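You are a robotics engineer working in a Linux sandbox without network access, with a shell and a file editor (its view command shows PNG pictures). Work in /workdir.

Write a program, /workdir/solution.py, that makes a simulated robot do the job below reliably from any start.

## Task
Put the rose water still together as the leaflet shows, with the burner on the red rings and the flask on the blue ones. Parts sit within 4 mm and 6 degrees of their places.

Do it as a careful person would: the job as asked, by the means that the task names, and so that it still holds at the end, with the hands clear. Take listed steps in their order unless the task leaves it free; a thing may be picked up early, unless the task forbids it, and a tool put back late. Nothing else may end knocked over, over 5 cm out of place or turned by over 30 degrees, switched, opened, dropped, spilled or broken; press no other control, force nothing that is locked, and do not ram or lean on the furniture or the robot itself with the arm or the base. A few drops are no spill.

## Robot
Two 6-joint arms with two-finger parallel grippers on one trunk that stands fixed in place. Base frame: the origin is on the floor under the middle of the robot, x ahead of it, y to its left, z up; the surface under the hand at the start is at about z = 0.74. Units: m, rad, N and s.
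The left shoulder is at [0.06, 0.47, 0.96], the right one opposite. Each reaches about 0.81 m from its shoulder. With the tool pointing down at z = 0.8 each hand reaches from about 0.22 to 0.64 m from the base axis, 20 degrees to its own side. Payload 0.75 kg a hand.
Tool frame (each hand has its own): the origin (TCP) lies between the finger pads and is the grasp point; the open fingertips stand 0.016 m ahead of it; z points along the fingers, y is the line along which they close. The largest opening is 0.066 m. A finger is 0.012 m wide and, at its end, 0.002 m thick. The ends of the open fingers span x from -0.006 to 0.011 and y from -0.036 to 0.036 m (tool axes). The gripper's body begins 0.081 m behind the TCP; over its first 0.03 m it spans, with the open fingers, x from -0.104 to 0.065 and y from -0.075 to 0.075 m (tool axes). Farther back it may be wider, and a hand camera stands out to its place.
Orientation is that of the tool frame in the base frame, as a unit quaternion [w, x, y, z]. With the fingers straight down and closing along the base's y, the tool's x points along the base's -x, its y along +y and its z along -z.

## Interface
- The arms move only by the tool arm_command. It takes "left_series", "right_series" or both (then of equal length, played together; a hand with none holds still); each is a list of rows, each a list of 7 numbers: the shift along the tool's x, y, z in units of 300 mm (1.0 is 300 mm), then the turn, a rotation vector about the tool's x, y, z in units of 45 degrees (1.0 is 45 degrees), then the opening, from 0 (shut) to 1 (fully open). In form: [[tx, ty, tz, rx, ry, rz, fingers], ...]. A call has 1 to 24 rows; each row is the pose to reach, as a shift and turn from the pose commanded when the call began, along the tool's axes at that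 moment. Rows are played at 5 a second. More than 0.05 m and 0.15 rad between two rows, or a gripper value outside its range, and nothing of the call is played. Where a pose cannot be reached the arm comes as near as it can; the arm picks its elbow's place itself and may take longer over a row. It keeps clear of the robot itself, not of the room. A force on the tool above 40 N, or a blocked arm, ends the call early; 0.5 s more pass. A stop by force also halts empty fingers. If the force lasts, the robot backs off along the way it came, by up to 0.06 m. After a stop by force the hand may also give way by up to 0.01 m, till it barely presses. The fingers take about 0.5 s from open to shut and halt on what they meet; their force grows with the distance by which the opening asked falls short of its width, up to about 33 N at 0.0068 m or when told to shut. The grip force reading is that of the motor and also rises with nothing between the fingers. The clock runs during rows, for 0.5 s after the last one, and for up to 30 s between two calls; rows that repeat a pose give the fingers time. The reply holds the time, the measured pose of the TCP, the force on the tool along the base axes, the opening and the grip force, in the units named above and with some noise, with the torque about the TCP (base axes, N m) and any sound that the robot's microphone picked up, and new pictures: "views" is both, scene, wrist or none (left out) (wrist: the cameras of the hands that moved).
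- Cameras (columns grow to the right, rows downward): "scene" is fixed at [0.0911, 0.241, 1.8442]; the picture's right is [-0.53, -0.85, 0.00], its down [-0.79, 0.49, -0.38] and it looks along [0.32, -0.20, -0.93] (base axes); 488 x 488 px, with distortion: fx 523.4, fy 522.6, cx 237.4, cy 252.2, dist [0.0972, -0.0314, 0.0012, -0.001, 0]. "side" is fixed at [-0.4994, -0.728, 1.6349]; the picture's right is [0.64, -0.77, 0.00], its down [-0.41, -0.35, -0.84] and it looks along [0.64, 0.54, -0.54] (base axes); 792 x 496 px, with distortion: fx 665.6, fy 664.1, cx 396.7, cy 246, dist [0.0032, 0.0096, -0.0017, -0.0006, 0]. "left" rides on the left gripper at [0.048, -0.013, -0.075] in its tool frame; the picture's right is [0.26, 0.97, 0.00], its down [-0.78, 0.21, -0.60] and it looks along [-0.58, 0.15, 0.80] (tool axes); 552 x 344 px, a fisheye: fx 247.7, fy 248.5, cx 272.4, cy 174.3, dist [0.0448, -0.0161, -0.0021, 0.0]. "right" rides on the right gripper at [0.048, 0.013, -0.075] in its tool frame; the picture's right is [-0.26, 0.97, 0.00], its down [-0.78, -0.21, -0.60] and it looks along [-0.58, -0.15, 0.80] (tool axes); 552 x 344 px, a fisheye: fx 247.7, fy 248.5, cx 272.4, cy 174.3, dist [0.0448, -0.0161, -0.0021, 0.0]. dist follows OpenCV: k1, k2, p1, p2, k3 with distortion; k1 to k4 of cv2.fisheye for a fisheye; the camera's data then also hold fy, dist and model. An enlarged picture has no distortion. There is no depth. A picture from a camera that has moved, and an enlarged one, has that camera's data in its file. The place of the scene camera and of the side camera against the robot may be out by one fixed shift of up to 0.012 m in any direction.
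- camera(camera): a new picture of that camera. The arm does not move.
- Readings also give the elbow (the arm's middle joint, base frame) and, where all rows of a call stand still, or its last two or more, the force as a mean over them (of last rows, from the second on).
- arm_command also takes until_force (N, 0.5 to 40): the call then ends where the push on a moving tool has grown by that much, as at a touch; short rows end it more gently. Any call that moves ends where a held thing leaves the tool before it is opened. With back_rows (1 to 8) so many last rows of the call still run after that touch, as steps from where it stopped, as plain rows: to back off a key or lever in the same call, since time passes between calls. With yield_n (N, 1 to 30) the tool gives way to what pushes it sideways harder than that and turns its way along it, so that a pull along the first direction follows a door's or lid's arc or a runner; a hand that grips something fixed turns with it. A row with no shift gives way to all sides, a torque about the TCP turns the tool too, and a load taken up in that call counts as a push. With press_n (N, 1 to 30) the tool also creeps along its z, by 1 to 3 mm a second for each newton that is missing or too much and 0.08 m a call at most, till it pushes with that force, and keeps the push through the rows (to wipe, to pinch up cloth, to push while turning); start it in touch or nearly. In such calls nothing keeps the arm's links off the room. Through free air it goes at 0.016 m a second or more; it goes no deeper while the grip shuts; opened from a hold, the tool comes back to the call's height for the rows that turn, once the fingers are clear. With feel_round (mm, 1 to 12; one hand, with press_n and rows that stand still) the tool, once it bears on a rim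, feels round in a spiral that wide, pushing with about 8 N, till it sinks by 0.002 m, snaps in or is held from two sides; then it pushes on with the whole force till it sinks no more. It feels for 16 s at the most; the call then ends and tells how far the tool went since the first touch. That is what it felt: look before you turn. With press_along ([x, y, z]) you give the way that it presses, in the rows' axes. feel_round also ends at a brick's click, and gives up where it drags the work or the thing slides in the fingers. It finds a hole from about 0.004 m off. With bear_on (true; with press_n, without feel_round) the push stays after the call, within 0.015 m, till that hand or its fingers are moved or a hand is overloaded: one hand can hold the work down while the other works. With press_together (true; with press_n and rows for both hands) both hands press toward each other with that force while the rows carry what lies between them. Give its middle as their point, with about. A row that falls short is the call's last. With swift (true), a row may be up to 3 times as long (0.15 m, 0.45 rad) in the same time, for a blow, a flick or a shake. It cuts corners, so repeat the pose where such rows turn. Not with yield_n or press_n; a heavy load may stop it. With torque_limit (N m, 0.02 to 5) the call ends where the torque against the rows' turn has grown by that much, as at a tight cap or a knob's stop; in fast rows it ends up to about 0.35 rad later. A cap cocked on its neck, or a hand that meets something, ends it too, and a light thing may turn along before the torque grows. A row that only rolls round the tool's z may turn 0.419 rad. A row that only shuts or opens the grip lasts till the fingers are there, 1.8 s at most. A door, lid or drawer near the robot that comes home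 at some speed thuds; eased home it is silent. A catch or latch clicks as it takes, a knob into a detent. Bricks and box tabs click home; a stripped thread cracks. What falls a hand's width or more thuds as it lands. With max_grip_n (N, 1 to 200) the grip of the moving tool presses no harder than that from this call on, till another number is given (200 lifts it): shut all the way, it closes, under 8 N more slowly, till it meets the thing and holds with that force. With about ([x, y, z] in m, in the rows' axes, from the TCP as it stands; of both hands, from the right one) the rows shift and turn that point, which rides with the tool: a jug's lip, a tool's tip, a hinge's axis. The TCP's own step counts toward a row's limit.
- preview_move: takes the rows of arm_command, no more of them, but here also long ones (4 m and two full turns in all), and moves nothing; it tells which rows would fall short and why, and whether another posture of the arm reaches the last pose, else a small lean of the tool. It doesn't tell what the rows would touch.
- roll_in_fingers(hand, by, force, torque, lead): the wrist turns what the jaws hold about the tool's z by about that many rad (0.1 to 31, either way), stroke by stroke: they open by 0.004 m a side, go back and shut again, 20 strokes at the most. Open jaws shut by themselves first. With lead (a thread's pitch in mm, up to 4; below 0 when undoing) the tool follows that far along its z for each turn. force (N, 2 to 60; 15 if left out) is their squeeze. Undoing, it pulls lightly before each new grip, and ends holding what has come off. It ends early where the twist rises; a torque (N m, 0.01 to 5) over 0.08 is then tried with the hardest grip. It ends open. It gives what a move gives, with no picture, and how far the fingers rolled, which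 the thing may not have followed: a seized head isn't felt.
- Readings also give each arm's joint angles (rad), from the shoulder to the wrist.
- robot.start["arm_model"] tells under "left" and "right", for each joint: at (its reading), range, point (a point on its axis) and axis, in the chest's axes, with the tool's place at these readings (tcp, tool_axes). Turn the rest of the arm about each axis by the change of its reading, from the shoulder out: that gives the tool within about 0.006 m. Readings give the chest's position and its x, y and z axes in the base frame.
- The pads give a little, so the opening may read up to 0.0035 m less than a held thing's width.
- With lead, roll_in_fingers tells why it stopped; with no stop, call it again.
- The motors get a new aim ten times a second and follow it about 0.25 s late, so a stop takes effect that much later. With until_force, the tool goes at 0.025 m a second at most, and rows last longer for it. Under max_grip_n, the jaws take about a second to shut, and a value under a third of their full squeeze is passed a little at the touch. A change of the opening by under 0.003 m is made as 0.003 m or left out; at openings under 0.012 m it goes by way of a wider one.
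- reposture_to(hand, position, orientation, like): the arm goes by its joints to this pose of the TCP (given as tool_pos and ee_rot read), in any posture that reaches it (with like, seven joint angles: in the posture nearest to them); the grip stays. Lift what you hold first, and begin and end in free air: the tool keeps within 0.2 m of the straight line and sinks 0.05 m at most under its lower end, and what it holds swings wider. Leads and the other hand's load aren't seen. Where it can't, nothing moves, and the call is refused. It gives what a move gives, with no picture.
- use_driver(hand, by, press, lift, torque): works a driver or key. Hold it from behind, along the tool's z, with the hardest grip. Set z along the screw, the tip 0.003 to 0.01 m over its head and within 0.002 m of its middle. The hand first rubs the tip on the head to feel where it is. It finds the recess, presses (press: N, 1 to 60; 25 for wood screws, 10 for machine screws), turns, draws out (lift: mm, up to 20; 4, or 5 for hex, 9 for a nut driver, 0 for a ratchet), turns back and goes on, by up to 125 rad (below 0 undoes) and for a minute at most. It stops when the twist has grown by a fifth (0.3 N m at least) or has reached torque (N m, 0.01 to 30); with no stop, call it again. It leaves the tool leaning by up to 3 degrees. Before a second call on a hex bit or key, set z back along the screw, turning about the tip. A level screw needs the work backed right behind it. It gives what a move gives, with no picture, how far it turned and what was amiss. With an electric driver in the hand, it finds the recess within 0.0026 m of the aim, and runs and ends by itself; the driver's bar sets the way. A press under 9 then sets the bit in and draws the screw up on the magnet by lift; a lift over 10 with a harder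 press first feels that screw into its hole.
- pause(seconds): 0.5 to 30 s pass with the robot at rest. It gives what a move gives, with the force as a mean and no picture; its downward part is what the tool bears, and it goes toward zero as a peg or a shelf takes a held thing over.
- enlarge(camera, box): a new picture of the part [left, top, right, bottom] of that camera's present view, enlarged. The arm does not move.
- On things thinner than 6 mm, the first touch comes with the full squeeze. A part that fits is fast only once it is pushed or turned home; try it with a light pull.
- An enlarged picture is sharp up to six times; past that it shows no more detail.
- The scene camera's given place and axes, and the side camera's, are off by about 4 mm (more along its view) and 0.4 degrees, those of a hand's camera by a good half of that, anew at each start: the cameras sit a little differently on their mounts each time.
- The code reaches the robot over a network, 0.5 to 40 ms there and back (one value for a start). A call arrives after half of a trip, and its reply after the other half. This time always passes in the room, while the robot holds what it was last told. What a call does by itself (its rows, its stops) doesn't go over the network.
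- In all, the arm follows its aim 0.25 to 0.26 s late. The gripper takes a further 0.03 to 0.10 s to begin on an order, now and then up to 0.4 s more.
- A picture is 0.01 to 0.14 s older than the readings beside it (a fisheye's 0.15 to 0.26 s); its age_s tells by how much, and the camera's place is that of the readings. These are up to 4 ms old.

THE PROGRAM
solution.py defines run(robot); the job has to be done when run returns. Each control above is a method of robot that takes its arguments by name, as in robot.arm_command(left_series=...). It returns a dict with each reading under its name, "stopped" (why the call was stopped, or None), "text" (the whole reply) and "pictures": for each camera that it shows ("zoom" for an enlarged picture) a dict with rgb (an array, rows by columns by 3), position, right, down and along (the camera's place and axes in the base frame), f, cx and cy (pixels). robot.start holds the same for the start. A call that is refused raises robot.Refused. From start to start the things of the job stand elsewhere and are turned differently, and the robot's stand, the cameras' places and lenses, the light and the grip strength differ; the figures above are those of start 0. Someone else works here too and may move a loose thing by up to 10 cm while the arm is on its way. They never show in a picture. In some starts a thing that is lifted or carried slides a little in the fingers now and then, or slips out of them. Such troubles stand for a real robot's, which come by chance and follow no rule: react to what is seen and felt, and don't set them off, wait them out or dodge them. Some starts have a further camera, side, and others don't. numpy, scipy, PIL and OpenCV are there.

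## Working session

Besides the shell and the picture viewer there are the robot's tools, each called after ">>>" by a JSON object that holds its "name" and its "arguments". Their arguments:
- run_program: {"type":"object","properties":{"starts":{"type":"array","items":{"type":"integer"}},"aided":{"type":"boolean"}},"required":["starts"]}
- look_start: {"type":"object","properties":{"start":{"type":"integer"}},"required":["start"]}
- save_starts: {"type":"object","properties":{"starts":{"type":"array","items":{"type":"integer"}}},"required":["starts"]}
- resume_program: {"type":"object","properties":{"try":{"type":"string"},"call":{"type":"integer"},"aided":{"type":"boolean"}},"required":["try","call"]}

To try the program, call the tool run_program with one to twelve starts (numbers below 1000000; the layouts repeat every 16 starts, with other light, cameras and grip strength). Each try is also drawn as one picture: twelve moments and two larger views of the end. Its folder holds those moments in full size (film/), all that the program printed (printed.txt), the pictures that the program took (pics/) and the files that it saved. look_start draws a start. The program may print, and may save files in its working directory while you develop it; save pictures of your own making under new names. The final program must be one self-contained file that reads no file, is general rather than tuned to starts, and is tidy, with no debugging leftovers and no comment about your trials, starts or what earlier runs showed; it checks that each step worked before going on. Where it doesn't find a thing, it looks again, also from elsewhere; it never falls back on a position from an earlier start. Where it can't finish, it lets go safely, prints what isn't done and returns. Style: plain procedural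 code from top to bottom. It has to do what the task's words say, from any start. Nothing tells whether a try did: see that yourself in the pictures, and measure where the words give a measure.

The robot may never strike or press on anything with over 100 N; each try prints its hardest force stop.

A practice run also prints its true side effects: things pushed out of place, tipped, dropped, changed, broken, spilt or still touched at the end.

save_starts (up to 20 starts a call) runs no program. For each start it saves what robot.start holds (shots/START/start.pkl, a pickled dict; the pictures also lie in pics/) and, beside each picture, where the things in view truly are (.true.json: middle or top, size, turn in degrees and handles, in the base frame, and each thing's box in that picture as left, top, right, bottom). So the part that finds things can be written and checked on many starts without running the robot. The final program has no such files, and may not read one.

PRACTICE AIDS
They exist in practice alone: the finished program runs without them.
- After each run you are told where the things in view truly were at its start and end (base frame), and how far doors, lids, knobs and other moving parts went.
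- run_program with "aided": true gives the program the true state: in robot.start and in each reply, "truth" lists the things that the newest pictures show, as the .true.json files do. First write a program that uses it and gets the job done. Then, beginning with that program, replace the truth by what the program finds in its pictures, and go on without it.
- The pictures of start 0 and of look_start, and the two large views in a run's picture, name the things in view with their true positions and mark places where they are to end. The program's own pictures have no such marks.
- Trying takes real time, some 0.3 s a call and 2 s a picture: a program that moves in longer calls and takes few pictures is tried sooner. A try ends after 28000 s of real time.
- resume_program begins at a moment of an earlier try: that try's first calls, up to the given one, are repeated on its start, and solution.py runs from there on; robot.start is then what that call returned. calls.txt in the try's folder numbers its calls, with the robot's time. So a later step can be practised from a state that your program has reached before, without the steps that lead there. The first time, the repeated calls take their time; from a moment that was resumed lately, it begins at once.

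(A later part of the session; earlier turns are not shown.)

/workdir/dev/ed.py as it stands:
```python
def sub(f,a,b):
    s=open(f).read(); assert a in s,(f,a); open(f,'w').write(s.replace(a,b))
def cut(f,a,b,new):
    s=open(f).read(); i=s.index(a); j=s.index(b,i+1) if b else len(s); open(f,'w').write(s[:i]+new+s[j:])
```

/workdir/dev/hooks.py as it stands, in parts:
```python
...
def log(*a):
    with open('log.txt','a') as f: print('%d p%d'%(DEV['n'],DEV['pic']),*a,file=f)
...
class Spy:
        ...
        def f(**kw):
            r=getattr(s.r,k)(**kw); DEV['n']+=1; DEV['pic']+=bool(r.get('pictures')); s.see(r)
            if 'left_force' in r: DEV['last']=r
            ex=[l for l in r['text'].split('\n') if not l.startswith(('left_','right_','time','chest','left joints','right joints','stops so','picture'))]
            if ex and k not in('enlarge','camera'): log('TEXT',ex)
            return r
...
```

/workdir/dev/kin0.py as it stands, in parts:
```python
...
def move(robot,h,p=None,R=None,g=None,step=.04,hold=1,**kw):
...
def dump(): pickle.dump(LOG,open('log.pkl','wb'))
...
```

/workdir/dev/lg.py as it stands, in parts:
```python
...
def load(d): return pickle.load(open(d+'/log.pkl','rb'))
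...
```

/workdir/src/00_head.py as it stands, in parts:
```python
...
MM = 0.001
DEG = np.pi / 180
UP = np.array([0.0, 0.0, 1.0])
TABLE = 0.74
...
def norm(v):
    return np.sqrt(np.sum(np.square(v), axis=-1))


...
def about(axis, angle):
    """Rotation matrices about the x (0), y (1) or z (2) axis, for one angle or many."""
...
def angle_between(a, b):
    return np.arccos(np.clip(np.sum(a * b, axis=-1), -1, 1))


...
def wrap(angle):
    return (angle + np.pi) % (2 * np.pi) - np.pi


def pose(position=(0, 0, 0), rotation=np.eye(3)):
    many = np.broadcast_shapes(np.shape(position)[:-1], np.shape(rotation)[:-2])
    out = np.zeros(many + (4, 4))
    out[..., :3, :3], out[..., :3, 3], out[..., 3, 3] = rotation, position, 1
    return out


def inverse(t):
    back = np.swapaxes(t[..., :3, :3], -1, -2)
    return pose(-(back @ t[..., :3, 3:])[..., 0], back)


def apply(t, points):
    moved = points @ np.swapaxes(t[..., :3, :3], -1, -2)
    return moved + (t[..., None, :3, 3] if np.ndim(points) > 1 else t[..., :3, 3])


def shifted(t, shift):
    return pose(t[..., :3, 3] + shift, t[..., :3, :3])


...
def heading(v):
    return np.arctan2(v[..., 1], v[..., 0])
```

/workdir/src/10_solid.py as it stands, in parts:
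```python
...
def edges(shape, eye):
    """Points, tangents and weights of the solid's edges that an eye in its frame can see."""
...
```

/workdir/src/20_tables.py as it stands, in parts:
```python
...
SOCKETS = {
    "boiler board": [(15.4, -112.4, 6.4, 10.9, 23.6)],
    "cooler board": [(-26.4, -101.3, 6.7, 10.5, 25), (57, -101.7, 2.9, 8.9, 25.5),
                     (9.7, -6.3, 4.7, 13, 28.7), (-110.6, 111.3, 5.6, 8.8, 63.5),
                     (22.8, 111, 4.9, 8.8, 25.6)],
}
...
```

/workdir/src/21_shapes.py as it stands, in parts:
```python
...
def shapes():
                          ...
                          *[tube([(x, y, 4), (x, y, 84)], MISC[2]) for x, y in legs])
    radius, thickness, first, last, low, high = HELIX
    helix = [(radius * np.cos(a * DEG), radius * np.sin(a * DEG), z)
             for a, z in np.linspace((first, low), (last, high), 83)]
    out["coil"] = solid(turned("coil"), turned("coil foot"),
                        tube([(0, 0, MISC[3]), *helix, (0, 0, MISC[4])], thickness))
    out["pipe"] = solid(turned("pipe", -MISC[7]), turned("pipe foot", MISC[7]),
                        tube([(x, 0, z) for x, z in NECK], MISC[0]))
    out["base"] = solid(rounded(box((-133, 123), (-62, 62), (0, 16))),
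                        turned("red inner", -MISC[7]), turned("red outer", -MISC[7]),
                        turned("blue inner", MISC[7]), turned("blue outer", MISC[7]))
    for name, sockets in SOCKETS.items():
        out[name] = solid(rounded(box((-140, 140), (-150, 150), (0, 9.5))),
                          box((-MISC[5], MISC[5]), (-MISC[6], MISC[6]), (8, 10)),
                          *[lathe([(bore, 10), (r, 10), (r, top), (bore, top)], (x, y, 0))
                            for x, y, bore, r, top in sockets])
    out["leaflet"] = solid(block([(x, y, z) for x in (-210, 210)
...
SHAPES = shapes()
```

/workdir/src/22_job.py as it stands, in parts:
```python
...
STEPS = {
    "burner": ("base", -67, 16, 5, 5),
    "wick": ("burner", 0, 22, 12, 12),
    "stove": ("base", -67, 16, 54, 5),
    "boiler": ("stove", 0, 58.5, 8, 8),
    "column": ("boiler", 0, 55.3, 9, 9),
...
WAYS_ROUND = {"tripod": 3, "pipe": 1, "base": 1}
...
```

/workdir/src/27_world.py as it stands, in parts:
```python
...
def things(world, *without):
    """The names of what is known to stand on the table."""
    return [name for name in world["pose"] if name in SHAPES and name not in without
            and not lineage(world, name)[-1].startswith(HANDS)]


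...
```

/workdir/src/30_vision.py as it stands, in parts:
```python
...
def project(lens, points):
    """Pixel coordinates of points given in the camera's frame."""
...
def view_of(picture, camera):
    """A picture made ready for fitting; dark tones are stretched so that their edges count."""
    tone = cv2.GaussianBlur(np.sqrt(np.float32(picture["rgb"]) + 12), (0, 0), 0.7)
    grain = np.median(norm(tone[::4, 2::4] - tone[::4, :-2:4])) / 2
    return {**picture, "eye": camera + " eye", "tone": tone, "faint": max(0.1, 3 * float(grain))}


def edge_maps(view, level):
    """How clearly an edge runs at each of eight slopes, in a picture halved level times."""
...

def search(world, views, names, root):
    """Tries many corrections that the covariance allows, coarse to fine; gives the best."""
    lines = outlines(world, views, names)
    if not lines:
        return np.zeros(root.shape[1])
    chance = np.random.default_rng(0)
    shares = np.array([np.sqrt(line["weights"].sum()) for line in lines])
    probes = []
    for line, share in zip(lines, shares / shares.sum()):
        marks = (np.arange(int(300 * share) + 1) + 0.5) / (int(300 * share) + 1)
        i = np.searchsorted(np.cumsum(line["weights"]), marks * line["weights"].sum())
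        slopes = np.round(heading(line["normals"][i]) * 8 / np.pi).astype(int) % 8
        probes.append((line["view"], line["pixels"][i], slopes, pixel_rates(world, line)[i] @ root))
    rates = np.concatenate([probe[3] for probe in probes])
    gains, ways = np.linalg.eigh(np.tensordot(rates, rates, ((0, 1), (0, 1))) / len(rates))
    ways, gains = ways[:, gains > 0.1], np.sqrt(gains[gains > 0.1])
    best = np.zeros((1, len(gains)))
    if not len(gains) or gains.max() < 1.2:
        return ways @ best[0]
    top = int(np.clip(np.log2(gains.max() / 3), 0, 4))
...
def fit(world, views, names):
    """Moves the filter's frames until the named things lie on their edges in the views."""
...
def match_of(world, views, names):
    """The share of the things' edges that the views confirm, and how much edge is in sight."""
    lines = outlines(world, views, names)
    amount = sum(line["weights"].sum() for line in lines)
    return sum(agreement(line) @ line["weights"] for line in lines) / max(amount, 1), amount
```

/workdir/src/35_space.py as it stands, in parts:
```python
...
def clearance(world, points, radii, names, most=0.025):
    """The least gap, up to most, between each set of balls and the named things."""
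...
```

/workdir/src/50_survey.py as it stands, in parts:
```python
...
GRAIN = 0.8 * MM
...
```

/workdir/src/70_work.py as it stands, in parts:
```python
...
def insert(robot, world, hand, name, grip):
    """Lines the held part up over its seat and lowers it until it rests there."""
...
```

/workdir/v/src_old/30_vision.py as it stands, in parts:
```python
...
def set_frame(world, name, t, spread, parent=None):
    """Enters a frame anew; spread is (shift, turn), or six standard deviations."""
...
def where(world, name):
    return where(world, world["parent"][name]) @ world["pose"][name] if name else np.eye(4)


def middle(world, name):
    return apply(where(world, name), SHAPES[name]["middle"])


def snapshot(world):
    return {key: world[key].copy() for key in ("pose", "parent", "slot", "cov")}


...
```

```bash
cd /workdir && python - <<'E'
import sys; sys.path.insert(0,'dev')
from ed import *
sub('src/30_vision.py','''        marks = (np.arange(int(300 * share) + 1) + 0.5) / (int(300 * share) + 1)
        i = np.searchsorted(np.cumsum(line["weights"]), marks * line["weights"].sum())
''','''        i = evenly(line["weights"], int(300 * share) + 1)
''')
sub('src/30_vision.py','def search(','''def evenly(weights, count):
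    """The indices of so many points, spread by their weights."""
    return np.searchsorted(np.cumsum(weights), (np.arange(count) + 0.5) / count * weights.sum())


def search(''')
sub('src/21_shapes.py','(-133, 123)','(-131, 126)')
open('src/50_survey.py','a').write('''# Colours as log(red / green), log(blue / green) and log(green), each less that of the boards'
# mats, and how widely each of the three varies over a thing.
COPPER, STEEL = (0.56, -0.46, -0.55, 0.16, 0.14, 0.55), (0.09, -0.06, 0.4, 0.07, 0.08, 0.35)
COLOURS = {
    "base": (0.08, -0.05, 0.24, 0.04, 0.04, 0.25), "stove": (0.09, -0.03, -0.9, 0.06, 0.06, 0.35),
    "tripod": (0.09, -0.03, -0.45, 0.06, 0.06, 0.4), "boiler": COPPER, "bucket": COPPER,
    "pipe": COPPER, "coil": COPPER, "dome": COPPER, "column": (0.26, -0.72, -0.45, 0.09, 0.2, 0.4),
    "burner": (0.28, -0.86, -0.2, 0.08, 0.16, 0.4), "basket": (0.45, 0.05, -0.4, 0.35, 0.16, 0.4),
    "flask": (-0.38, 0.53, -0.3, 0.13, 0.13, 0.4), "funnel": STEEL, "thermometer": STEEL,
    "wick": STEEL,
}
# Roughly where the things stand that the job does not move.
FIXTURES = {"boiler board": (0.48, 0.33), "cooler board": (0.48, -0.26), "leaflet": (0.76, 0.02)}
FLAT = np.array([3 * MM, 3 * MM, 0, 0, 0, 2 * DEG])


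def pixels_of(world, view, points):
    return project(view, apply(inverse(where(world, view["eye"])), points))


def point_at(world, view, pixel, height):
    eye = where(world, view["eye"])
    ray = eye[:3, :3] @ [pixel[0] + 0.5 - view["cx"], pixel[1] + 0.5 - view["cy"], view["f"]]
    return eye[:3, 3] + ray * (height - eye[2, 3]) / ray[2]


def sampled(image, pixels):
    return cv2.remap(image, np.float32(pixels[None]), None, cv2.INTER_LINEAR)[0]


def ground(world, points):
    """The height of the table, a board or the base under each point."""
    heights = np.full(len(points), TABLE)
    for name, size in (*[(board, (140, 150, 10)) for board in SOCKETS], ("base", (128, 62, 16))):
        if name in world["pose"]:
            local = apply(inverse(where(world, name)), points)
            heights[np.all(np.abs(local[:, :2]) < np.multiply(size[:2], MM), axis=1)] += size[2] * MM
    return heights


def hover(world, name, t):
    """How far a part at the pose t would be above the ground."""
    corners = apply(t, SHAPES[name]["hull"])
    return np.min(corners[:, 2] - ground(world, corners))


@functools.cache
def resting_tilts(name):
    """The turns about its x axis in which a part can lie on a flat top."""
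    tilts = np.arange(-179, 181) * DEG
    corners = SHAPES[name]["hull"] - SHAPES[name]["skin"].mean(axis=0) * UP
    heights = -np.min(about(0, tilts)[:, 2] @ corners.T, axis=1)
    lowest = np.min([np.roll(heights, step) for step in range(-5, 6)], axis=0)
    found = tilts[(heights <= lowest) & (np.abs(tilts) > 50 * DEG)]
    return np.r_[0, found if name == "pipe" else found[found > 0]]


def likely_turns(name):
    """The rotations in which to look for a thing: as it may lie, also on a board's edge."""
    if name in FIXTURES:
        return about(2, np.arange(-116, -63, 2) * DEG)
    if name == "base":
        return about(2, np.arange(0, 360, 4) * DEG)
    step = np.clip(7 * MM / SHAPES[name]["radius"], 7 * DEG, 20 * DEG)
    turns = []
    for tilt in np.arange(-165, 181, 15) * DEG:
        if np.abs(tilt - resting_tilts(name)).min() < (8 if name == "pipe" else 31) * DEG:
            sweep = 2 * np.pi * (1 if name == "pipe" else np.sin(tilt) + 1e-6)
            count = max(0, int(np.ceil(sweep / step)))
            turns += list(about(2, np.linspace(0, 2 * np.pi, count, endpoint=False)) @ about(0, tilt))
    return np.array(turns)


def colour_odds(world, view, name):
    """At half size, how likely each pixel shows the thing rather than something else."""
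    if "hues" not in view:
        logs = np.log(np.float32(cv2.pyrDown(view["rgb"])) + 10)
        mat = np.mgrid[-120:121:10, -120:121:10, 10:11].reshape(3, -1).T * MM
        mats = np.vstack([sampled(logs, pixels_of(world, view, apply(where(world, board), mat)) / 2)
                          for board in SOCKETS])
        mats = mats[mats[:, 1] > np.percentile(mats[:, 1], 90) - 0.6]
        view["hues"] = (logs - np.median(mats, axis=0)) @ np.float32([[1, 0, 0], [-1, -1, 1], [0, 1, 0]])
        bins = np.int32(np.clip(view["hues"] / [0.06, 0.06, 0.2] + 24, 0, 47)) @ [48 * 48, 48, 1]
        view["common"] = np.float32(np.bincount(bins.ravel())[bins] / bins.size / (0.06 * 0.06 * 0.2))
    mean, spread = np.float32(COLOURS[name]).reshape(2, 3)
    density = np.exp(-0.5 * norm((view["hues"] - mean) / spread) ** 2) / (16 * spread.prod())
    return density / (density + view["common"] + 0.006 / spread.prod())


def unexplained(world, view, odds):
    """The same odds, without the pixels of things that are known."""
    odds = odds.copy()
    for name in things(world, "base", *SOCKETS):
        skin = apply(where(world, name), SHAPES[name]["skin"])
        pixels = np.int32(pixels_of(world, view, skin) / 2)
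        if name in ("tripod", "pipe"):
            cv2.polylines(odds, pixels[:, None].repeat(2, axis=1), False, 0, 6)
        else:
            cv2.fillConvexPoly(odds, cv2.convexHull(pixels), 0)
    return odds


def scan(world, view, name, pixel, reach):
    """Slides a thing's outlines over the view round a pixel; the best score and pose of each."""
    shape, eye = SHAPES[name], where(world, view["eye"])[:3, 3]
    maps, half, found = edge_maps(view, 2), int(reach / GRAIN / 4), []
    padded = np.pad(maps.transpose(2, 1, 0), ((0, 0), (2 * half, 2 * half), (2 * half, 2 * half)))
    windows = np.lib.stride_tricks.sliding_window_view(padded, (2 * half + 1,) * 2, axis=(1, 2))
    for rotation in likely_turns(name):
        height = TABLE - np.min((shape["hull"] - shape["middle"]) @ rotation[2])
        t = pose(point_at(world, view, pixel, height), rotation) @ pose(-shape["middle"])
        points, tangents, weights = edges(shape, apply(inverse(t), eye))
        i = evenly(weights, 90)
        here, ahead = (pixels_of(world, view, apply(t, points[i] + way * tangents[i])) for way in (0, MM))
        slopes = np.round(heading(ahead - here) * 8 / np.pi + 4).astype(int) % 8
        x, y = np.clip(np.round(here / 4).astype(int) + half, 0, np.subtract(windows.shape[1:3], 1)).T
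        scores = windows[slopes, x, y].mean(axis=0)
        shift = (np.array(np.unravel_index(scores.argmax(), scores.shape)) - half) * 4
        found.append((scores.max(), pose(point_at(world, view, pixel + shift, height), rotation)))
    return found


def refine(world, view, name, guess, odds):
    """Fits a thing from a guess at its middle and rotation; gives a score and its pose."""
    trial, t = snapshot(world), guess @ pose(-SHAPES[name]["middle"])
    trial["cov"] *= 0
    ray = where(world, view["eye"])[:3, 3] - guess[:3, 3]
    for _ in range(2):
        if name in STEPS:
            set_frame(trial, name, shifted(t, -hover(world, name, t) * ray / ray[2]),
                      np.array([2, 2, 1, 100, 100, 100]) / 1000)
        else:
            set_frame(trial, name, t, FLAT)
        fit(trial, [view], [name])
        t = where(trial, name)
    score, amount = match_of(trial, [view], [name])
    score *= min(1, amount / (900 * SHAPES[name]["radius"]))
    if name in STEPS:
        inner = 0.9 * SHAPES[name]["skin"] + 0.1 * SHAPES[name]["middle"]
        tint = sampled(odds, pixels_of(world, view, apply(t, inner)) / 2).mean()
        askew = np.abs(angle_between(t[:3, 2], UP) - resting_tilts(name)).min()
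        clash = -clearance(world, apply(t, SHAPES[name]["skin"]), 0, things(world), -3 * MM) - 3 * MM
        score += min(tint - 0.3, 0.2 * (tint - 0.3)) - 0.15 * askew - 20 * clash
    elif name == "base":
        rings = SHAPES[name]["creases"][SHAPES[name]["creases"][:, 2] > 18 * MM, :3]
        hues = sampled(view["hues"], pixels_of(world, view, apply(t, rings)) / 2)
        score += min(0, np.mean((hues[:, 1] - hues[:, 0]) * np.sign(rings[:, 0])) - 0.1)
    return score, t


def detect(world, view, name):
    """Looks for a thing all over a top view; gives the best score and pose."""
    radius, guesses, odds = SHAPES[name]["radius"], [], None
    if name in FIXTURES:
        centre = np.r_[FIXTURES[name], TABLE + SHAPES[name]["middle"][2]]
        guesses = scan(world, view, name, pixels_of(world, view, centre), 0.17)
    else:
        odds = unexplained(world, view, colour_odds(world, view, name))
        blobs = cv2.GaussianBlur(odds, (0, 0), min(radius, 0.05) / GRAIN / 4)
        least = 0.25 * blobs.max()
        for _ in range(8):
            _, peak, _, at = cv2.minMaxLoc(blobs)
            if peak >= least:
                guesses += scan(world, view, name, 2 * np.array(at), 0.012 + 0.7 * radius)
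                cv2.circle(blobs, at, int((0.012 + 0.7 * radius) / GRAIN / 2), 0, -1)
    chosen = []
    for _, guess in sorted(guesses, key=lambda item: -item[0]):
        near = [t for t in chosen if norm(t[:3, 3] - guess[:3, 3]) < radius / 2]
        axis = 0 if name in ("base", "pipe", *FIXTURES) else 2
        if len(near) < 4 and all(t[:3, axis] @ guess[:3, axis] < 0.95 for t in near):
            chosen.append(guess)
        if len(chosen) == (10 if name in STEPS else 3):
            break
    found = [refine(world, view, name, guess, odds) for guess in chosen]
    if name in ("coil", "tripod"):
        spins = about(2, np.arange(1, 8) * np.pi / 4 / WAYS_ROUND.get(name, 1))
        found += [refine(world, view, name, t @ pose(SHAPES[name]["middle"], spin), odds)
                  for _, t in sorted(found, key=lambda item: -item[0])[:3] for spin in spins]
    return max(found, key=lambda item: item[0])


''')
E
cat > dev/t15.py <<'E'
from vz import *
_r=refine; R=[]
def refine(*a): R.append(_r(*a)); return R[-1]
def one(f):
    V,W,T=pickle.load(open(f,'rb')); w=W['scene']; v=view_of(V['scene'],'scene top'); t0=time.time(); o=f[14:17]; S={}
    for k in [*FIXTURES,*COLOURS]:
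        R.clear(); s,t=detect(w,v,k); set_frame(w,k,t)
        c=apply(t,SHAPES[k]['hull']); c=(c.min(0)+c.max(0))/2; tt=T.get(k)
        s2=max([r[0] for r in R if norm(apply(r[1],SHAPES[k]['middle'])-middle(w,k))>.012]+[0]); S[k]=(s,s2)
        if tt:
            e=(c-tt['centre'])*1e3; tl=angle_between(t[:3,2],UP)/DEG; ye=wrap((heading(t[:3,0])-tt['yaw']*DEG)*WAYS_ROUND.get(k,1))/DEG/WAYS_ROUND.get(k,1)
            if norm(e)>6 or abs(tl-tt['tilt'])>7 or (k in (*WAYS_ROUND,*FIXTURES) and abs(ye)>4): o+=' | %s %.2f e%s tilt %.0f/%d y%.0f'%(k,s,e.round(),tl,tt['tilt'],ye)
    pickle.dump(w,open(f[:-7]+'world.pkl','wb'))
    return o+' t%.0f'%(time.time()-t0),S
if __name__=='__main__':
    import multiprocessing as mp
    A=mp.Pool(2).map(one,[f for f in sorted(glob.glob('runs/*/top.pkl')) if len(sys.argv)<2 or any('start%s/'%a in f for a in sys.argv[1:])],1)
    for o,S in A: print(o)
    for k in S: x=np.array([a[1][k] for a in A]); print('%s %.2f/%.2f (2nd %.2f, gap %.2f);'%(k,x[:,0].min(),x[:,0].mean(),x[:,1].max(),(x[:,0]-x[:,1]).min()),end=' ')
E
time python dev/t15.py
```

```text
99/ | boiler board 0.64 e[-3.  8. -0.] tilt 0/0 y-0 | cooler board 0.47 e[-5. 14.  1.] tilt 0/0 y-0 | base 0.60 e[-4. 12. -0.] tilt 0/0 y-1 | stove 0.91 e[-255.  128.    0.] tilt 88/0 y-119 | tripod 0.41 e[-251.  753.  -11.] tilt 91/0 y40 | boiler 0.71 e[-2.  8.  1.] tilt 1/0 y-140 | bucket 0.55 e[-137.  376.    3.] tilt 92/0 y56 | pipe 0.44 e[-414.  320.  -11.] tilt 4/0 y-180 | coil 0.69 e[-3. 18. -0.] tilt 90/90 y-0 | dome 0.76 e[-2.  9.  0.] tilt 1/0 y91 | column 0.70 e[-2.  9.  1.] tilt 1/0 y-6 | burner 0.73 e[-2. 10.  1.] tilt 3/0 y91 | basket 0.51 e[ 111. -775.   -6.] tilt 155/0 y-100 | flask 0.68 e[-7. 19.  2.] tilt 169/0 y-118 | funnel 0.59 e[188. 224.  17.] tilt 6/18 y-104 | thermometer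 0.63 e[-512.  110.   -0.] tilt 92/90 y-123 | wick 0.35 e[  26. -290.   -5.] tilt 97/0 y-97 t43
100 | boiler board 0.53 e[ 1. 10. -0.] tilt 0/0 y1 | cooler board 0.51 e[ 4. 16.  1.] tilt 0/0 y-1 | base 0.67 e[ 2. 15. -0.] tilt 0/0 y1 | stove 0.61 e[-134.  135.    3.] tilt 82/0 y2 | tripod 0.38 e[-310.  684.   -8.] tilt 85/0 y-0 | boiler 0.75 e[ 0. 14.  0.] tilt 0/0 y-2 | bucket 0.70 e[ 3. 15.  2.] tilt 3/0 y-93 | pipe 0.48 e[-376.  -23.  -16.] tilt 170/0 y180 | coil 0.46 e[245. 639.   9.] tilt 21/0 y110 | dome 0.63 e[-247. -628.    1.] tilt 4/0 y-98 | column 0.77 e[ 1. 14.  1.] tilt 0/0 y92 | burner 0.69 e[ 1. 10.  0.] tilt 179/0 y-42 | basket 0.52 e[ 124. -784.   -8.] tilt 132/0 y139 | flask 0.84 e[ 3. 15.  0.] tilt 85/90 y-180 | funnel 0.77 e[ 3. 15.  1.] tilt 3/0 y95 | thermometer 0.95 e[ 3. 14.  1.] tilt 13/0 y-28 | wick 0.39 e[-156. -789.   -5.] tilt 95/0 y85 t45
101 | boiler board 0.51 e[12.  5. -0.] tilt 0/0 y1 | cooler board 0.60 e[13.  8.  1.] tilt 0/0 y-1 | base 0.67 e[11.  7. -0.] tilt 0/0 y0 | stove 0.69 e[-238.   64.    6.] tilt 106/0 y10 | tripod 0.38 e[-218.  700.   -4.] tilt 78/0 y6 | boiler 0.66 e[9. 7. 0.] tilt 13/13 y55 | bucket 0.39 e[-182.  311.   -1.] tilt 76/0 y59 | pipe 0.31 e[-246.   49.  -11.] tilt 9/0 y180 | coil 0.69 e[11.  8. -0.] tilt 90/90 y-0 | dome 0.81 e[11.  7.  0.] tilt 1/0 y-44 | column 0.76 e[11.  7.  1.] tilt 1/0 y-7 | burner 0.76 e[14.  7. -1.] tilt 22/22 y28 | basket 0.75 e[11.  7. -0.] tilt 1/0 y45 | flask 0.86 e[13.  4. -1.] tilt 171/12 y16 | funnel 0.77 e[12.  9.  0.] tilt 8/7 y-159 | thermometer 0.91 e[10.  7.  1.] tilt 10/0 y-23 | wick 0.44 e[-254. -620.   16.] tilt 170/70 y-94 t44
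103 | boiler board 0.66 e[-11. -18.  -0.] tilt 0/0 y-0 | cooler board 0.49 e[-10. -10.   1.] tilt 0/0 y-0 | base 0.51 e[-11. -13.  -0.] tilt 0/0 y0 | stove 0.72 e[-176. -475.    1.] tilt 90/12 y-169 | tripod 0.47 e[-357.  806.   -9.] tilt 94/0 y-3 | boiler 0.60 e[-12. -19.   1.] tilt 2/0 y-79 | bucket 0.65 e[ -9. -13.   2.] tilt 4/0 y90 | pipe 0.44 e[-327.  -69.  -17.] tilt 174/0 y-180 | coil 0.57 e[-9. -8. -0.] tilt 164/0 y49 | dome 0.77 e[-11. -17.   0.] tilt 1/0 y-35 | column 0.50 e[ -9. -22.   7.] tilt 9/0 y-130 | burner 0.74 e[-12. -23.   0.] tilt 178/0 y104 | basket 0.60 e[-11. -15.   4.] tilt 4/0 y90 | flask 0.93 e[-10. -11.   0.] tilt 179/0 y36 | funnel 0.51 e[210.  -3.  17.] tilt 4/0 y-29 | thermometer 0.97 e[-11. -11.   1.] tilt 9/0 y-175 | wick 0.45 e[ -23. -419.  -15.] tilt 71/0 y-129 t44
105 | boiler board 0.54 e[-1.  7. -0.] tilt 0/0 y1 | cooler board 0.69 e[-1. 11.  1.] tilt 0/0 y0 | base 0.61 e[-1. 12. -0.] tilt 0/0 y-0 | stove 0.58 e[-117. -485.   -1.] tilt 90/0 y-170 | tripod 0.36 e[-205.  840.   -3.] tilt 101/0 y-1 | boiler 0.84 e[-0.  9.  1.] tilt 1/0 y-134 | bucket 0.60 e[130. 413.   4.] tilt 87/0 y93 | pipe 0.50 e[-159.  122.  -18.] tilt 10/0 y-91 | coil 0.67 e[-3. 10. -0.] tilt 90/90 y0 | dome 0.47 e[-116. -383.    3.] tilt 140/0 y-83 | column 0.38 e[-126.  -12.    8.] tilt 160/0 y7 | burner 0.37 e[129.  33.  11.] tilt 129/18 y-37 | basket 0.76 e[ 0. 10.  4.] tilt 1/0 y155 | flask 0.83 e[-2.  9. -0.] tilt 90/90 y0 | funnel 0.57 e[ 13. 247.   7.] tilt 19/0 y-57 | thermometer 0.72 e[-3.  7.  2.] tilt 21/0 y-98 | wick 0.43 e[-142. -317.    1.] tilt 100/0 y24 t44
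106 | boiler board 0.57 e[-6. -6. -0.] tilt 0/0 y-1 | base 0.63 e[-6. -2. -0.] tilt 0/0 y0 | stove 0.85 e[-253.  129.    0.] tilt 93/0 y-123 | tripod 0.46 e[-440.  770.  -10.] tilt 87/1 y41 | boiler 0.76 e[-6. -5.  0.] tilt 1/0 y-155 | bucket 0.54 e[-254.  544.   -3.] tilt 81/0 y180 | pipe 0.46 e[-334.  610.   -7.] tilt 7/0 y1 | coil 0.43 e[100. 565.  -1.] tilt 21/0 y-24 | dome 0.48 e[ -81. -418.    5.] tilt 131/0 y102 | column 0.77 e[-5. -5.  0.] tilt 0/0 y92 | burner 0.77 e[-7. -6.  0.] tilt 179/0 y-114 | basket 0.53 e[ 103. -820.   -9.] tilt 129/0 y149 | flask 0.68 e[-10.   1.   2.] tilt 170/0 y69 | funnel 0.51 e[144. 316.   7.] tilt 18/0 y43 | thermometer 0.58 e[-172.    0.   -0.] tilt 101/21 y-59 | wick 0.48 e[  79. -315.    1.] tilt 90/0 y-65 t44
108 | boiler board 0.59 e[  9. -13.  -0.] tilt 0/0 y0 | cooler board 0.55 e[ 8. -7.  1.] tilt 0/0 y-0 | base 0.62 e[ 8. -9. -0.] tilt 0/0 y0 | stove 0.85 e[-278.  119.    1.] tilt 94/0 y-139 | tripod 0.46 e[-319.  754.   -9.] tilt 86/0 y59 | boiler 0.70 e[  8. -13.  -1.] tilt 12/12 y-94 | bucket 0.52 e[ 7. -3.  6.] tilt 11/0 y156 | pipe 0.40 e[-321.  597.  -12.] tilt 3/0 y179 | coil 0.45 e[104. 601.  -2.] tilt 156/0 y9 | dome 0.39 e[-277.   29.   -9.] tilt 90/0 y123 | column 0.76 e[ 8. -9.  1.] tilt 0/0 y90 | burner 0.80 e[  6. -13.   1.] tilt 178/0 y88 | basket 0.54 e[ 130. -714.   -6.] tilt 146/0 y59 | flask 0.77 e[  4. -12.  -1.] tilt 150/18 y145 | funnel 0.55 e[  -4. -194.    2.] tilt 82/0 y35 | thermometer 0.65 e[-446.  -52.    1.] tilt 94/0 y-67 | wick 0.30 e[-142. -788.   -5.] tilt 86/0 y-103 t42
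109 | cooler board 0.50 e[-6. -1.  1.] tilt 0/0 y-1 | stove 0.80 e[-236.  139.    7.] tilt 103/12 y167 | tripod 0.43 e[-211.  423.  -12.] tilt 90/0 y-47 | bucket 0.40 e[-366.  282.   -1.] tilt 76/0 y-65 | pipe 0.89 e[-6. -3. -3.] tilt 2/0 y0 | coil 0.52 e[ 22. 565.  -1.] tilt 20/0 y-169 | dome 0.43 e[ -44. -453.    3.] tilt 13/0 y118 | burner 0.83 e[-0. -5.  7.] tilt 153/27 y-143 | basket 0.51 e[ 191. -766.   -9.] tilt 122/0 y-105 | flask 0.99 e[-6. -1.  1.] tilt 175/0 y124 | funnel 0.53 e[135. 323.   8.] tilt 13/0 y7 | thermometer 0.62 e[-228. -276.   -8.] tilt 66/0 y111 | wick 0.36 e[-338. -615.  -15.] tilt 110/0 y174 t43
14/ | boiler board 0.58 e[ 12. -11.  -0.] tilt 0/0 y0 | cooler board 0.58 e[10. -8.  1.] tilt 0/0 y-0 | base 0.66 e[10. -6. -0.] tilt 0/0 y-1 | stove 0.61 e[-72.   3.   5.] tilt 101/0 y44 | tripod 0.37 e[-322.  846.    1.] tilt 106/0 y10 | boiler 0.67 e[10. -8.  0.] tilt 12/12 y-30 | bucket 0.69 e[ 6. -7.  4.] tilt 7/0 y168 | pipe 0.36 e[-21. 407.  -1.] tilt 177/0 y-99 | coil 0.47 e[ 22. 474.  -1.] tilt 162/0 y29 | dome 0.48 e[339.  -5. -10.] tilt 79/0 y-38 | column 0.74 e[12. -7.  1.] tilt 1/0 y130 | burner 0.81 e[ 13. -11.   0.] tilt 179/0 y176 | basket 0.60 e[12. -9.  4.] tilt 157/0 y101 | flask 0.99 e[ 9. -7.  4.] tilt 175/0 y96 | funnel 0.58 e[164. 343.   8.] tilt 76/0 y-161 | thermometer 0.58 e[387. 475.   1.] tilt 89/0 y-16 | wick 0.59 e[ 234. -128.  -15.] tilt 77/0 y-143 t49
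96/ | boiler board 0.55 e[-4.  6. -0.] tilt 0/0 y0 | cooler board 0.55 e[-4. 12.  1.] tilt 0/0 y0 | base 0.67 e[-4. 11. -0.] tilt 0/0 y0 | stove 0.73 e[-103. -530.    6.] tilt 75/0 y23 | tripod 0.33 e[-369.  800.    2.] tilt 105/11 y-28 | boiler 0.74 e[-4.  8.  1.] tilt 1/0 y90 | bucket 0.79 e[-4. 10.  0.] tilt 0/0 y21 | pipe 0.24 e[ 87. 463. -11.] tilt 11/0 y177 | coil 0.50 e[165. 645.  -1.] tilt 161/0 y-59 | dome 0.76 e[-181. -646.    1.] tilt 3/0 y173 | column 0.79 e[-4.  9.  1.] tilt 0/0 y90 | burner 0.79 e[-2.  6.  0.] tilt 178/0 y-151 | basket 0.75 e[-4.  9. -0.] tilt 0/0 y90 | flask 0.92 e[-4. 12.  2.] tilt 171/0 y-136 | funnel 0.56 e[137.  34.  18.] tilt 90/0 y165 | thermometer 0.88 e[-4. 12.  1.] tilt 1/0 y51 | wick 0.39 e[ -15. -373.    1.] tilt 91/0 y23 t51
97/ | boiler board 0.57 e[-3. -7. -0.] tilt 0/0 y1 | tripod 0.47 e[-313.  587.  -11.] tilt 91/0 y0 | pipe 0.47 e[-324.  119.  -14.] tilt 0/0 y1 | coil 0.66 e[-4. -2. -0.] tilt 7/0 y-110 | funnel 0.61 e[97. 81. 19.] tilt 18/0 y-142 | thermometer 0.48 e[ 36. 313.   8.] tilt 77/0 y-42 | wick 0.46 e[ 123. -519.   11.] tilt 113/0 y-95 t54
98/ | boiler board 0.57 e[ 13. -12.  -0.] tilt 0/0 y1 | cooler board 0.57 e[14. -6.  1.] tilt 0/0 y-0 | base 0.67 e[13. -6. -0.] tilt 0/0 y-0 | stove 0.76 e[ 13. -10.   1.] tilt 168/12 y-46 | tripod 0.92 e[13. -6.  0.] tilt 0/0 y-0 | boiler 0.69 e[ 11. -12.  -1.] tilt 16/16 y28 | bucket 0.72 e[12. -7.  0.] tilt 0/0 y90 | pipe 0.62 e[10. -9. -6.] tilt 2/0 y1 | coil 0.66 e[13. -8.  0.] tilt 89/90 y0 | dome 0.96 e[11. -9.  0.] tilt 1/0 y166 | column 0.72 e[12. -9.  1.] tilt 0/0 y90 | burner 0.79 e[13. -9.  0.] tilt 1/0 y-25 | basket 0.74 e[12. -8. -0.] tilt 1/0 y179 | flask 0.76 e[14. -7.  0.] tilt 1/0 y-18 | funnel 0.78 e[13. -7.  1.] tilt 4/0 y-47 | thermometer 0.94 e[14. -7.  0.]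 tilt 0/0 y-95 | wick 0.45 e[ 153. -478.   11.] tilt 75/0 y96 t53
boiler board 0.44/0.56 (2nd 0.00, gap 0.44); cooler board 0.45/0.54 (2nd 0.00, gap 0.45); leaflet 0.28/0.42 (2nd 0.00, gap 0.28); base 0.51/0.64 (2nd 0.00, gap 0.51); stove 0.58/0.75 (2nd 0.00, gap 0.58); tripod 0.33/0.45 (2nd 0.00, gap 0.33); boiler 0.60/0.72 (2nd 0.00, gap 0.60); bucket 0.39/0.61 (2nd 0.00, gap 0.39); pipe 0.24/0.47 (2nd 0.00, gap 0.24); coil 0.43/0.56 (2nd 0.00, gap 0.43); dome 0.39/0.64 (2nd 0.00, gap 0.39); column 0.38/0.71 (2nd 0.00, gap 0.38); burner 0.37/0.75 (2nd 0.00, gap 0.37); basket 0.51/0.63 (2nd 0.00, gap 0.51); flask 0.68/0.84 (2nd 0.00, gap 0.68); funnel 0.51/0.61 (2nd 0.00, gap 0.51); thermometer 0.48/0.74 (2nd 0.00, gap 0.48); wick 0.30/0.42 (2nd 0.00, gap 0.30); 
real	4m39.981s
user	9m9.714s
sys	0m1.307s
```

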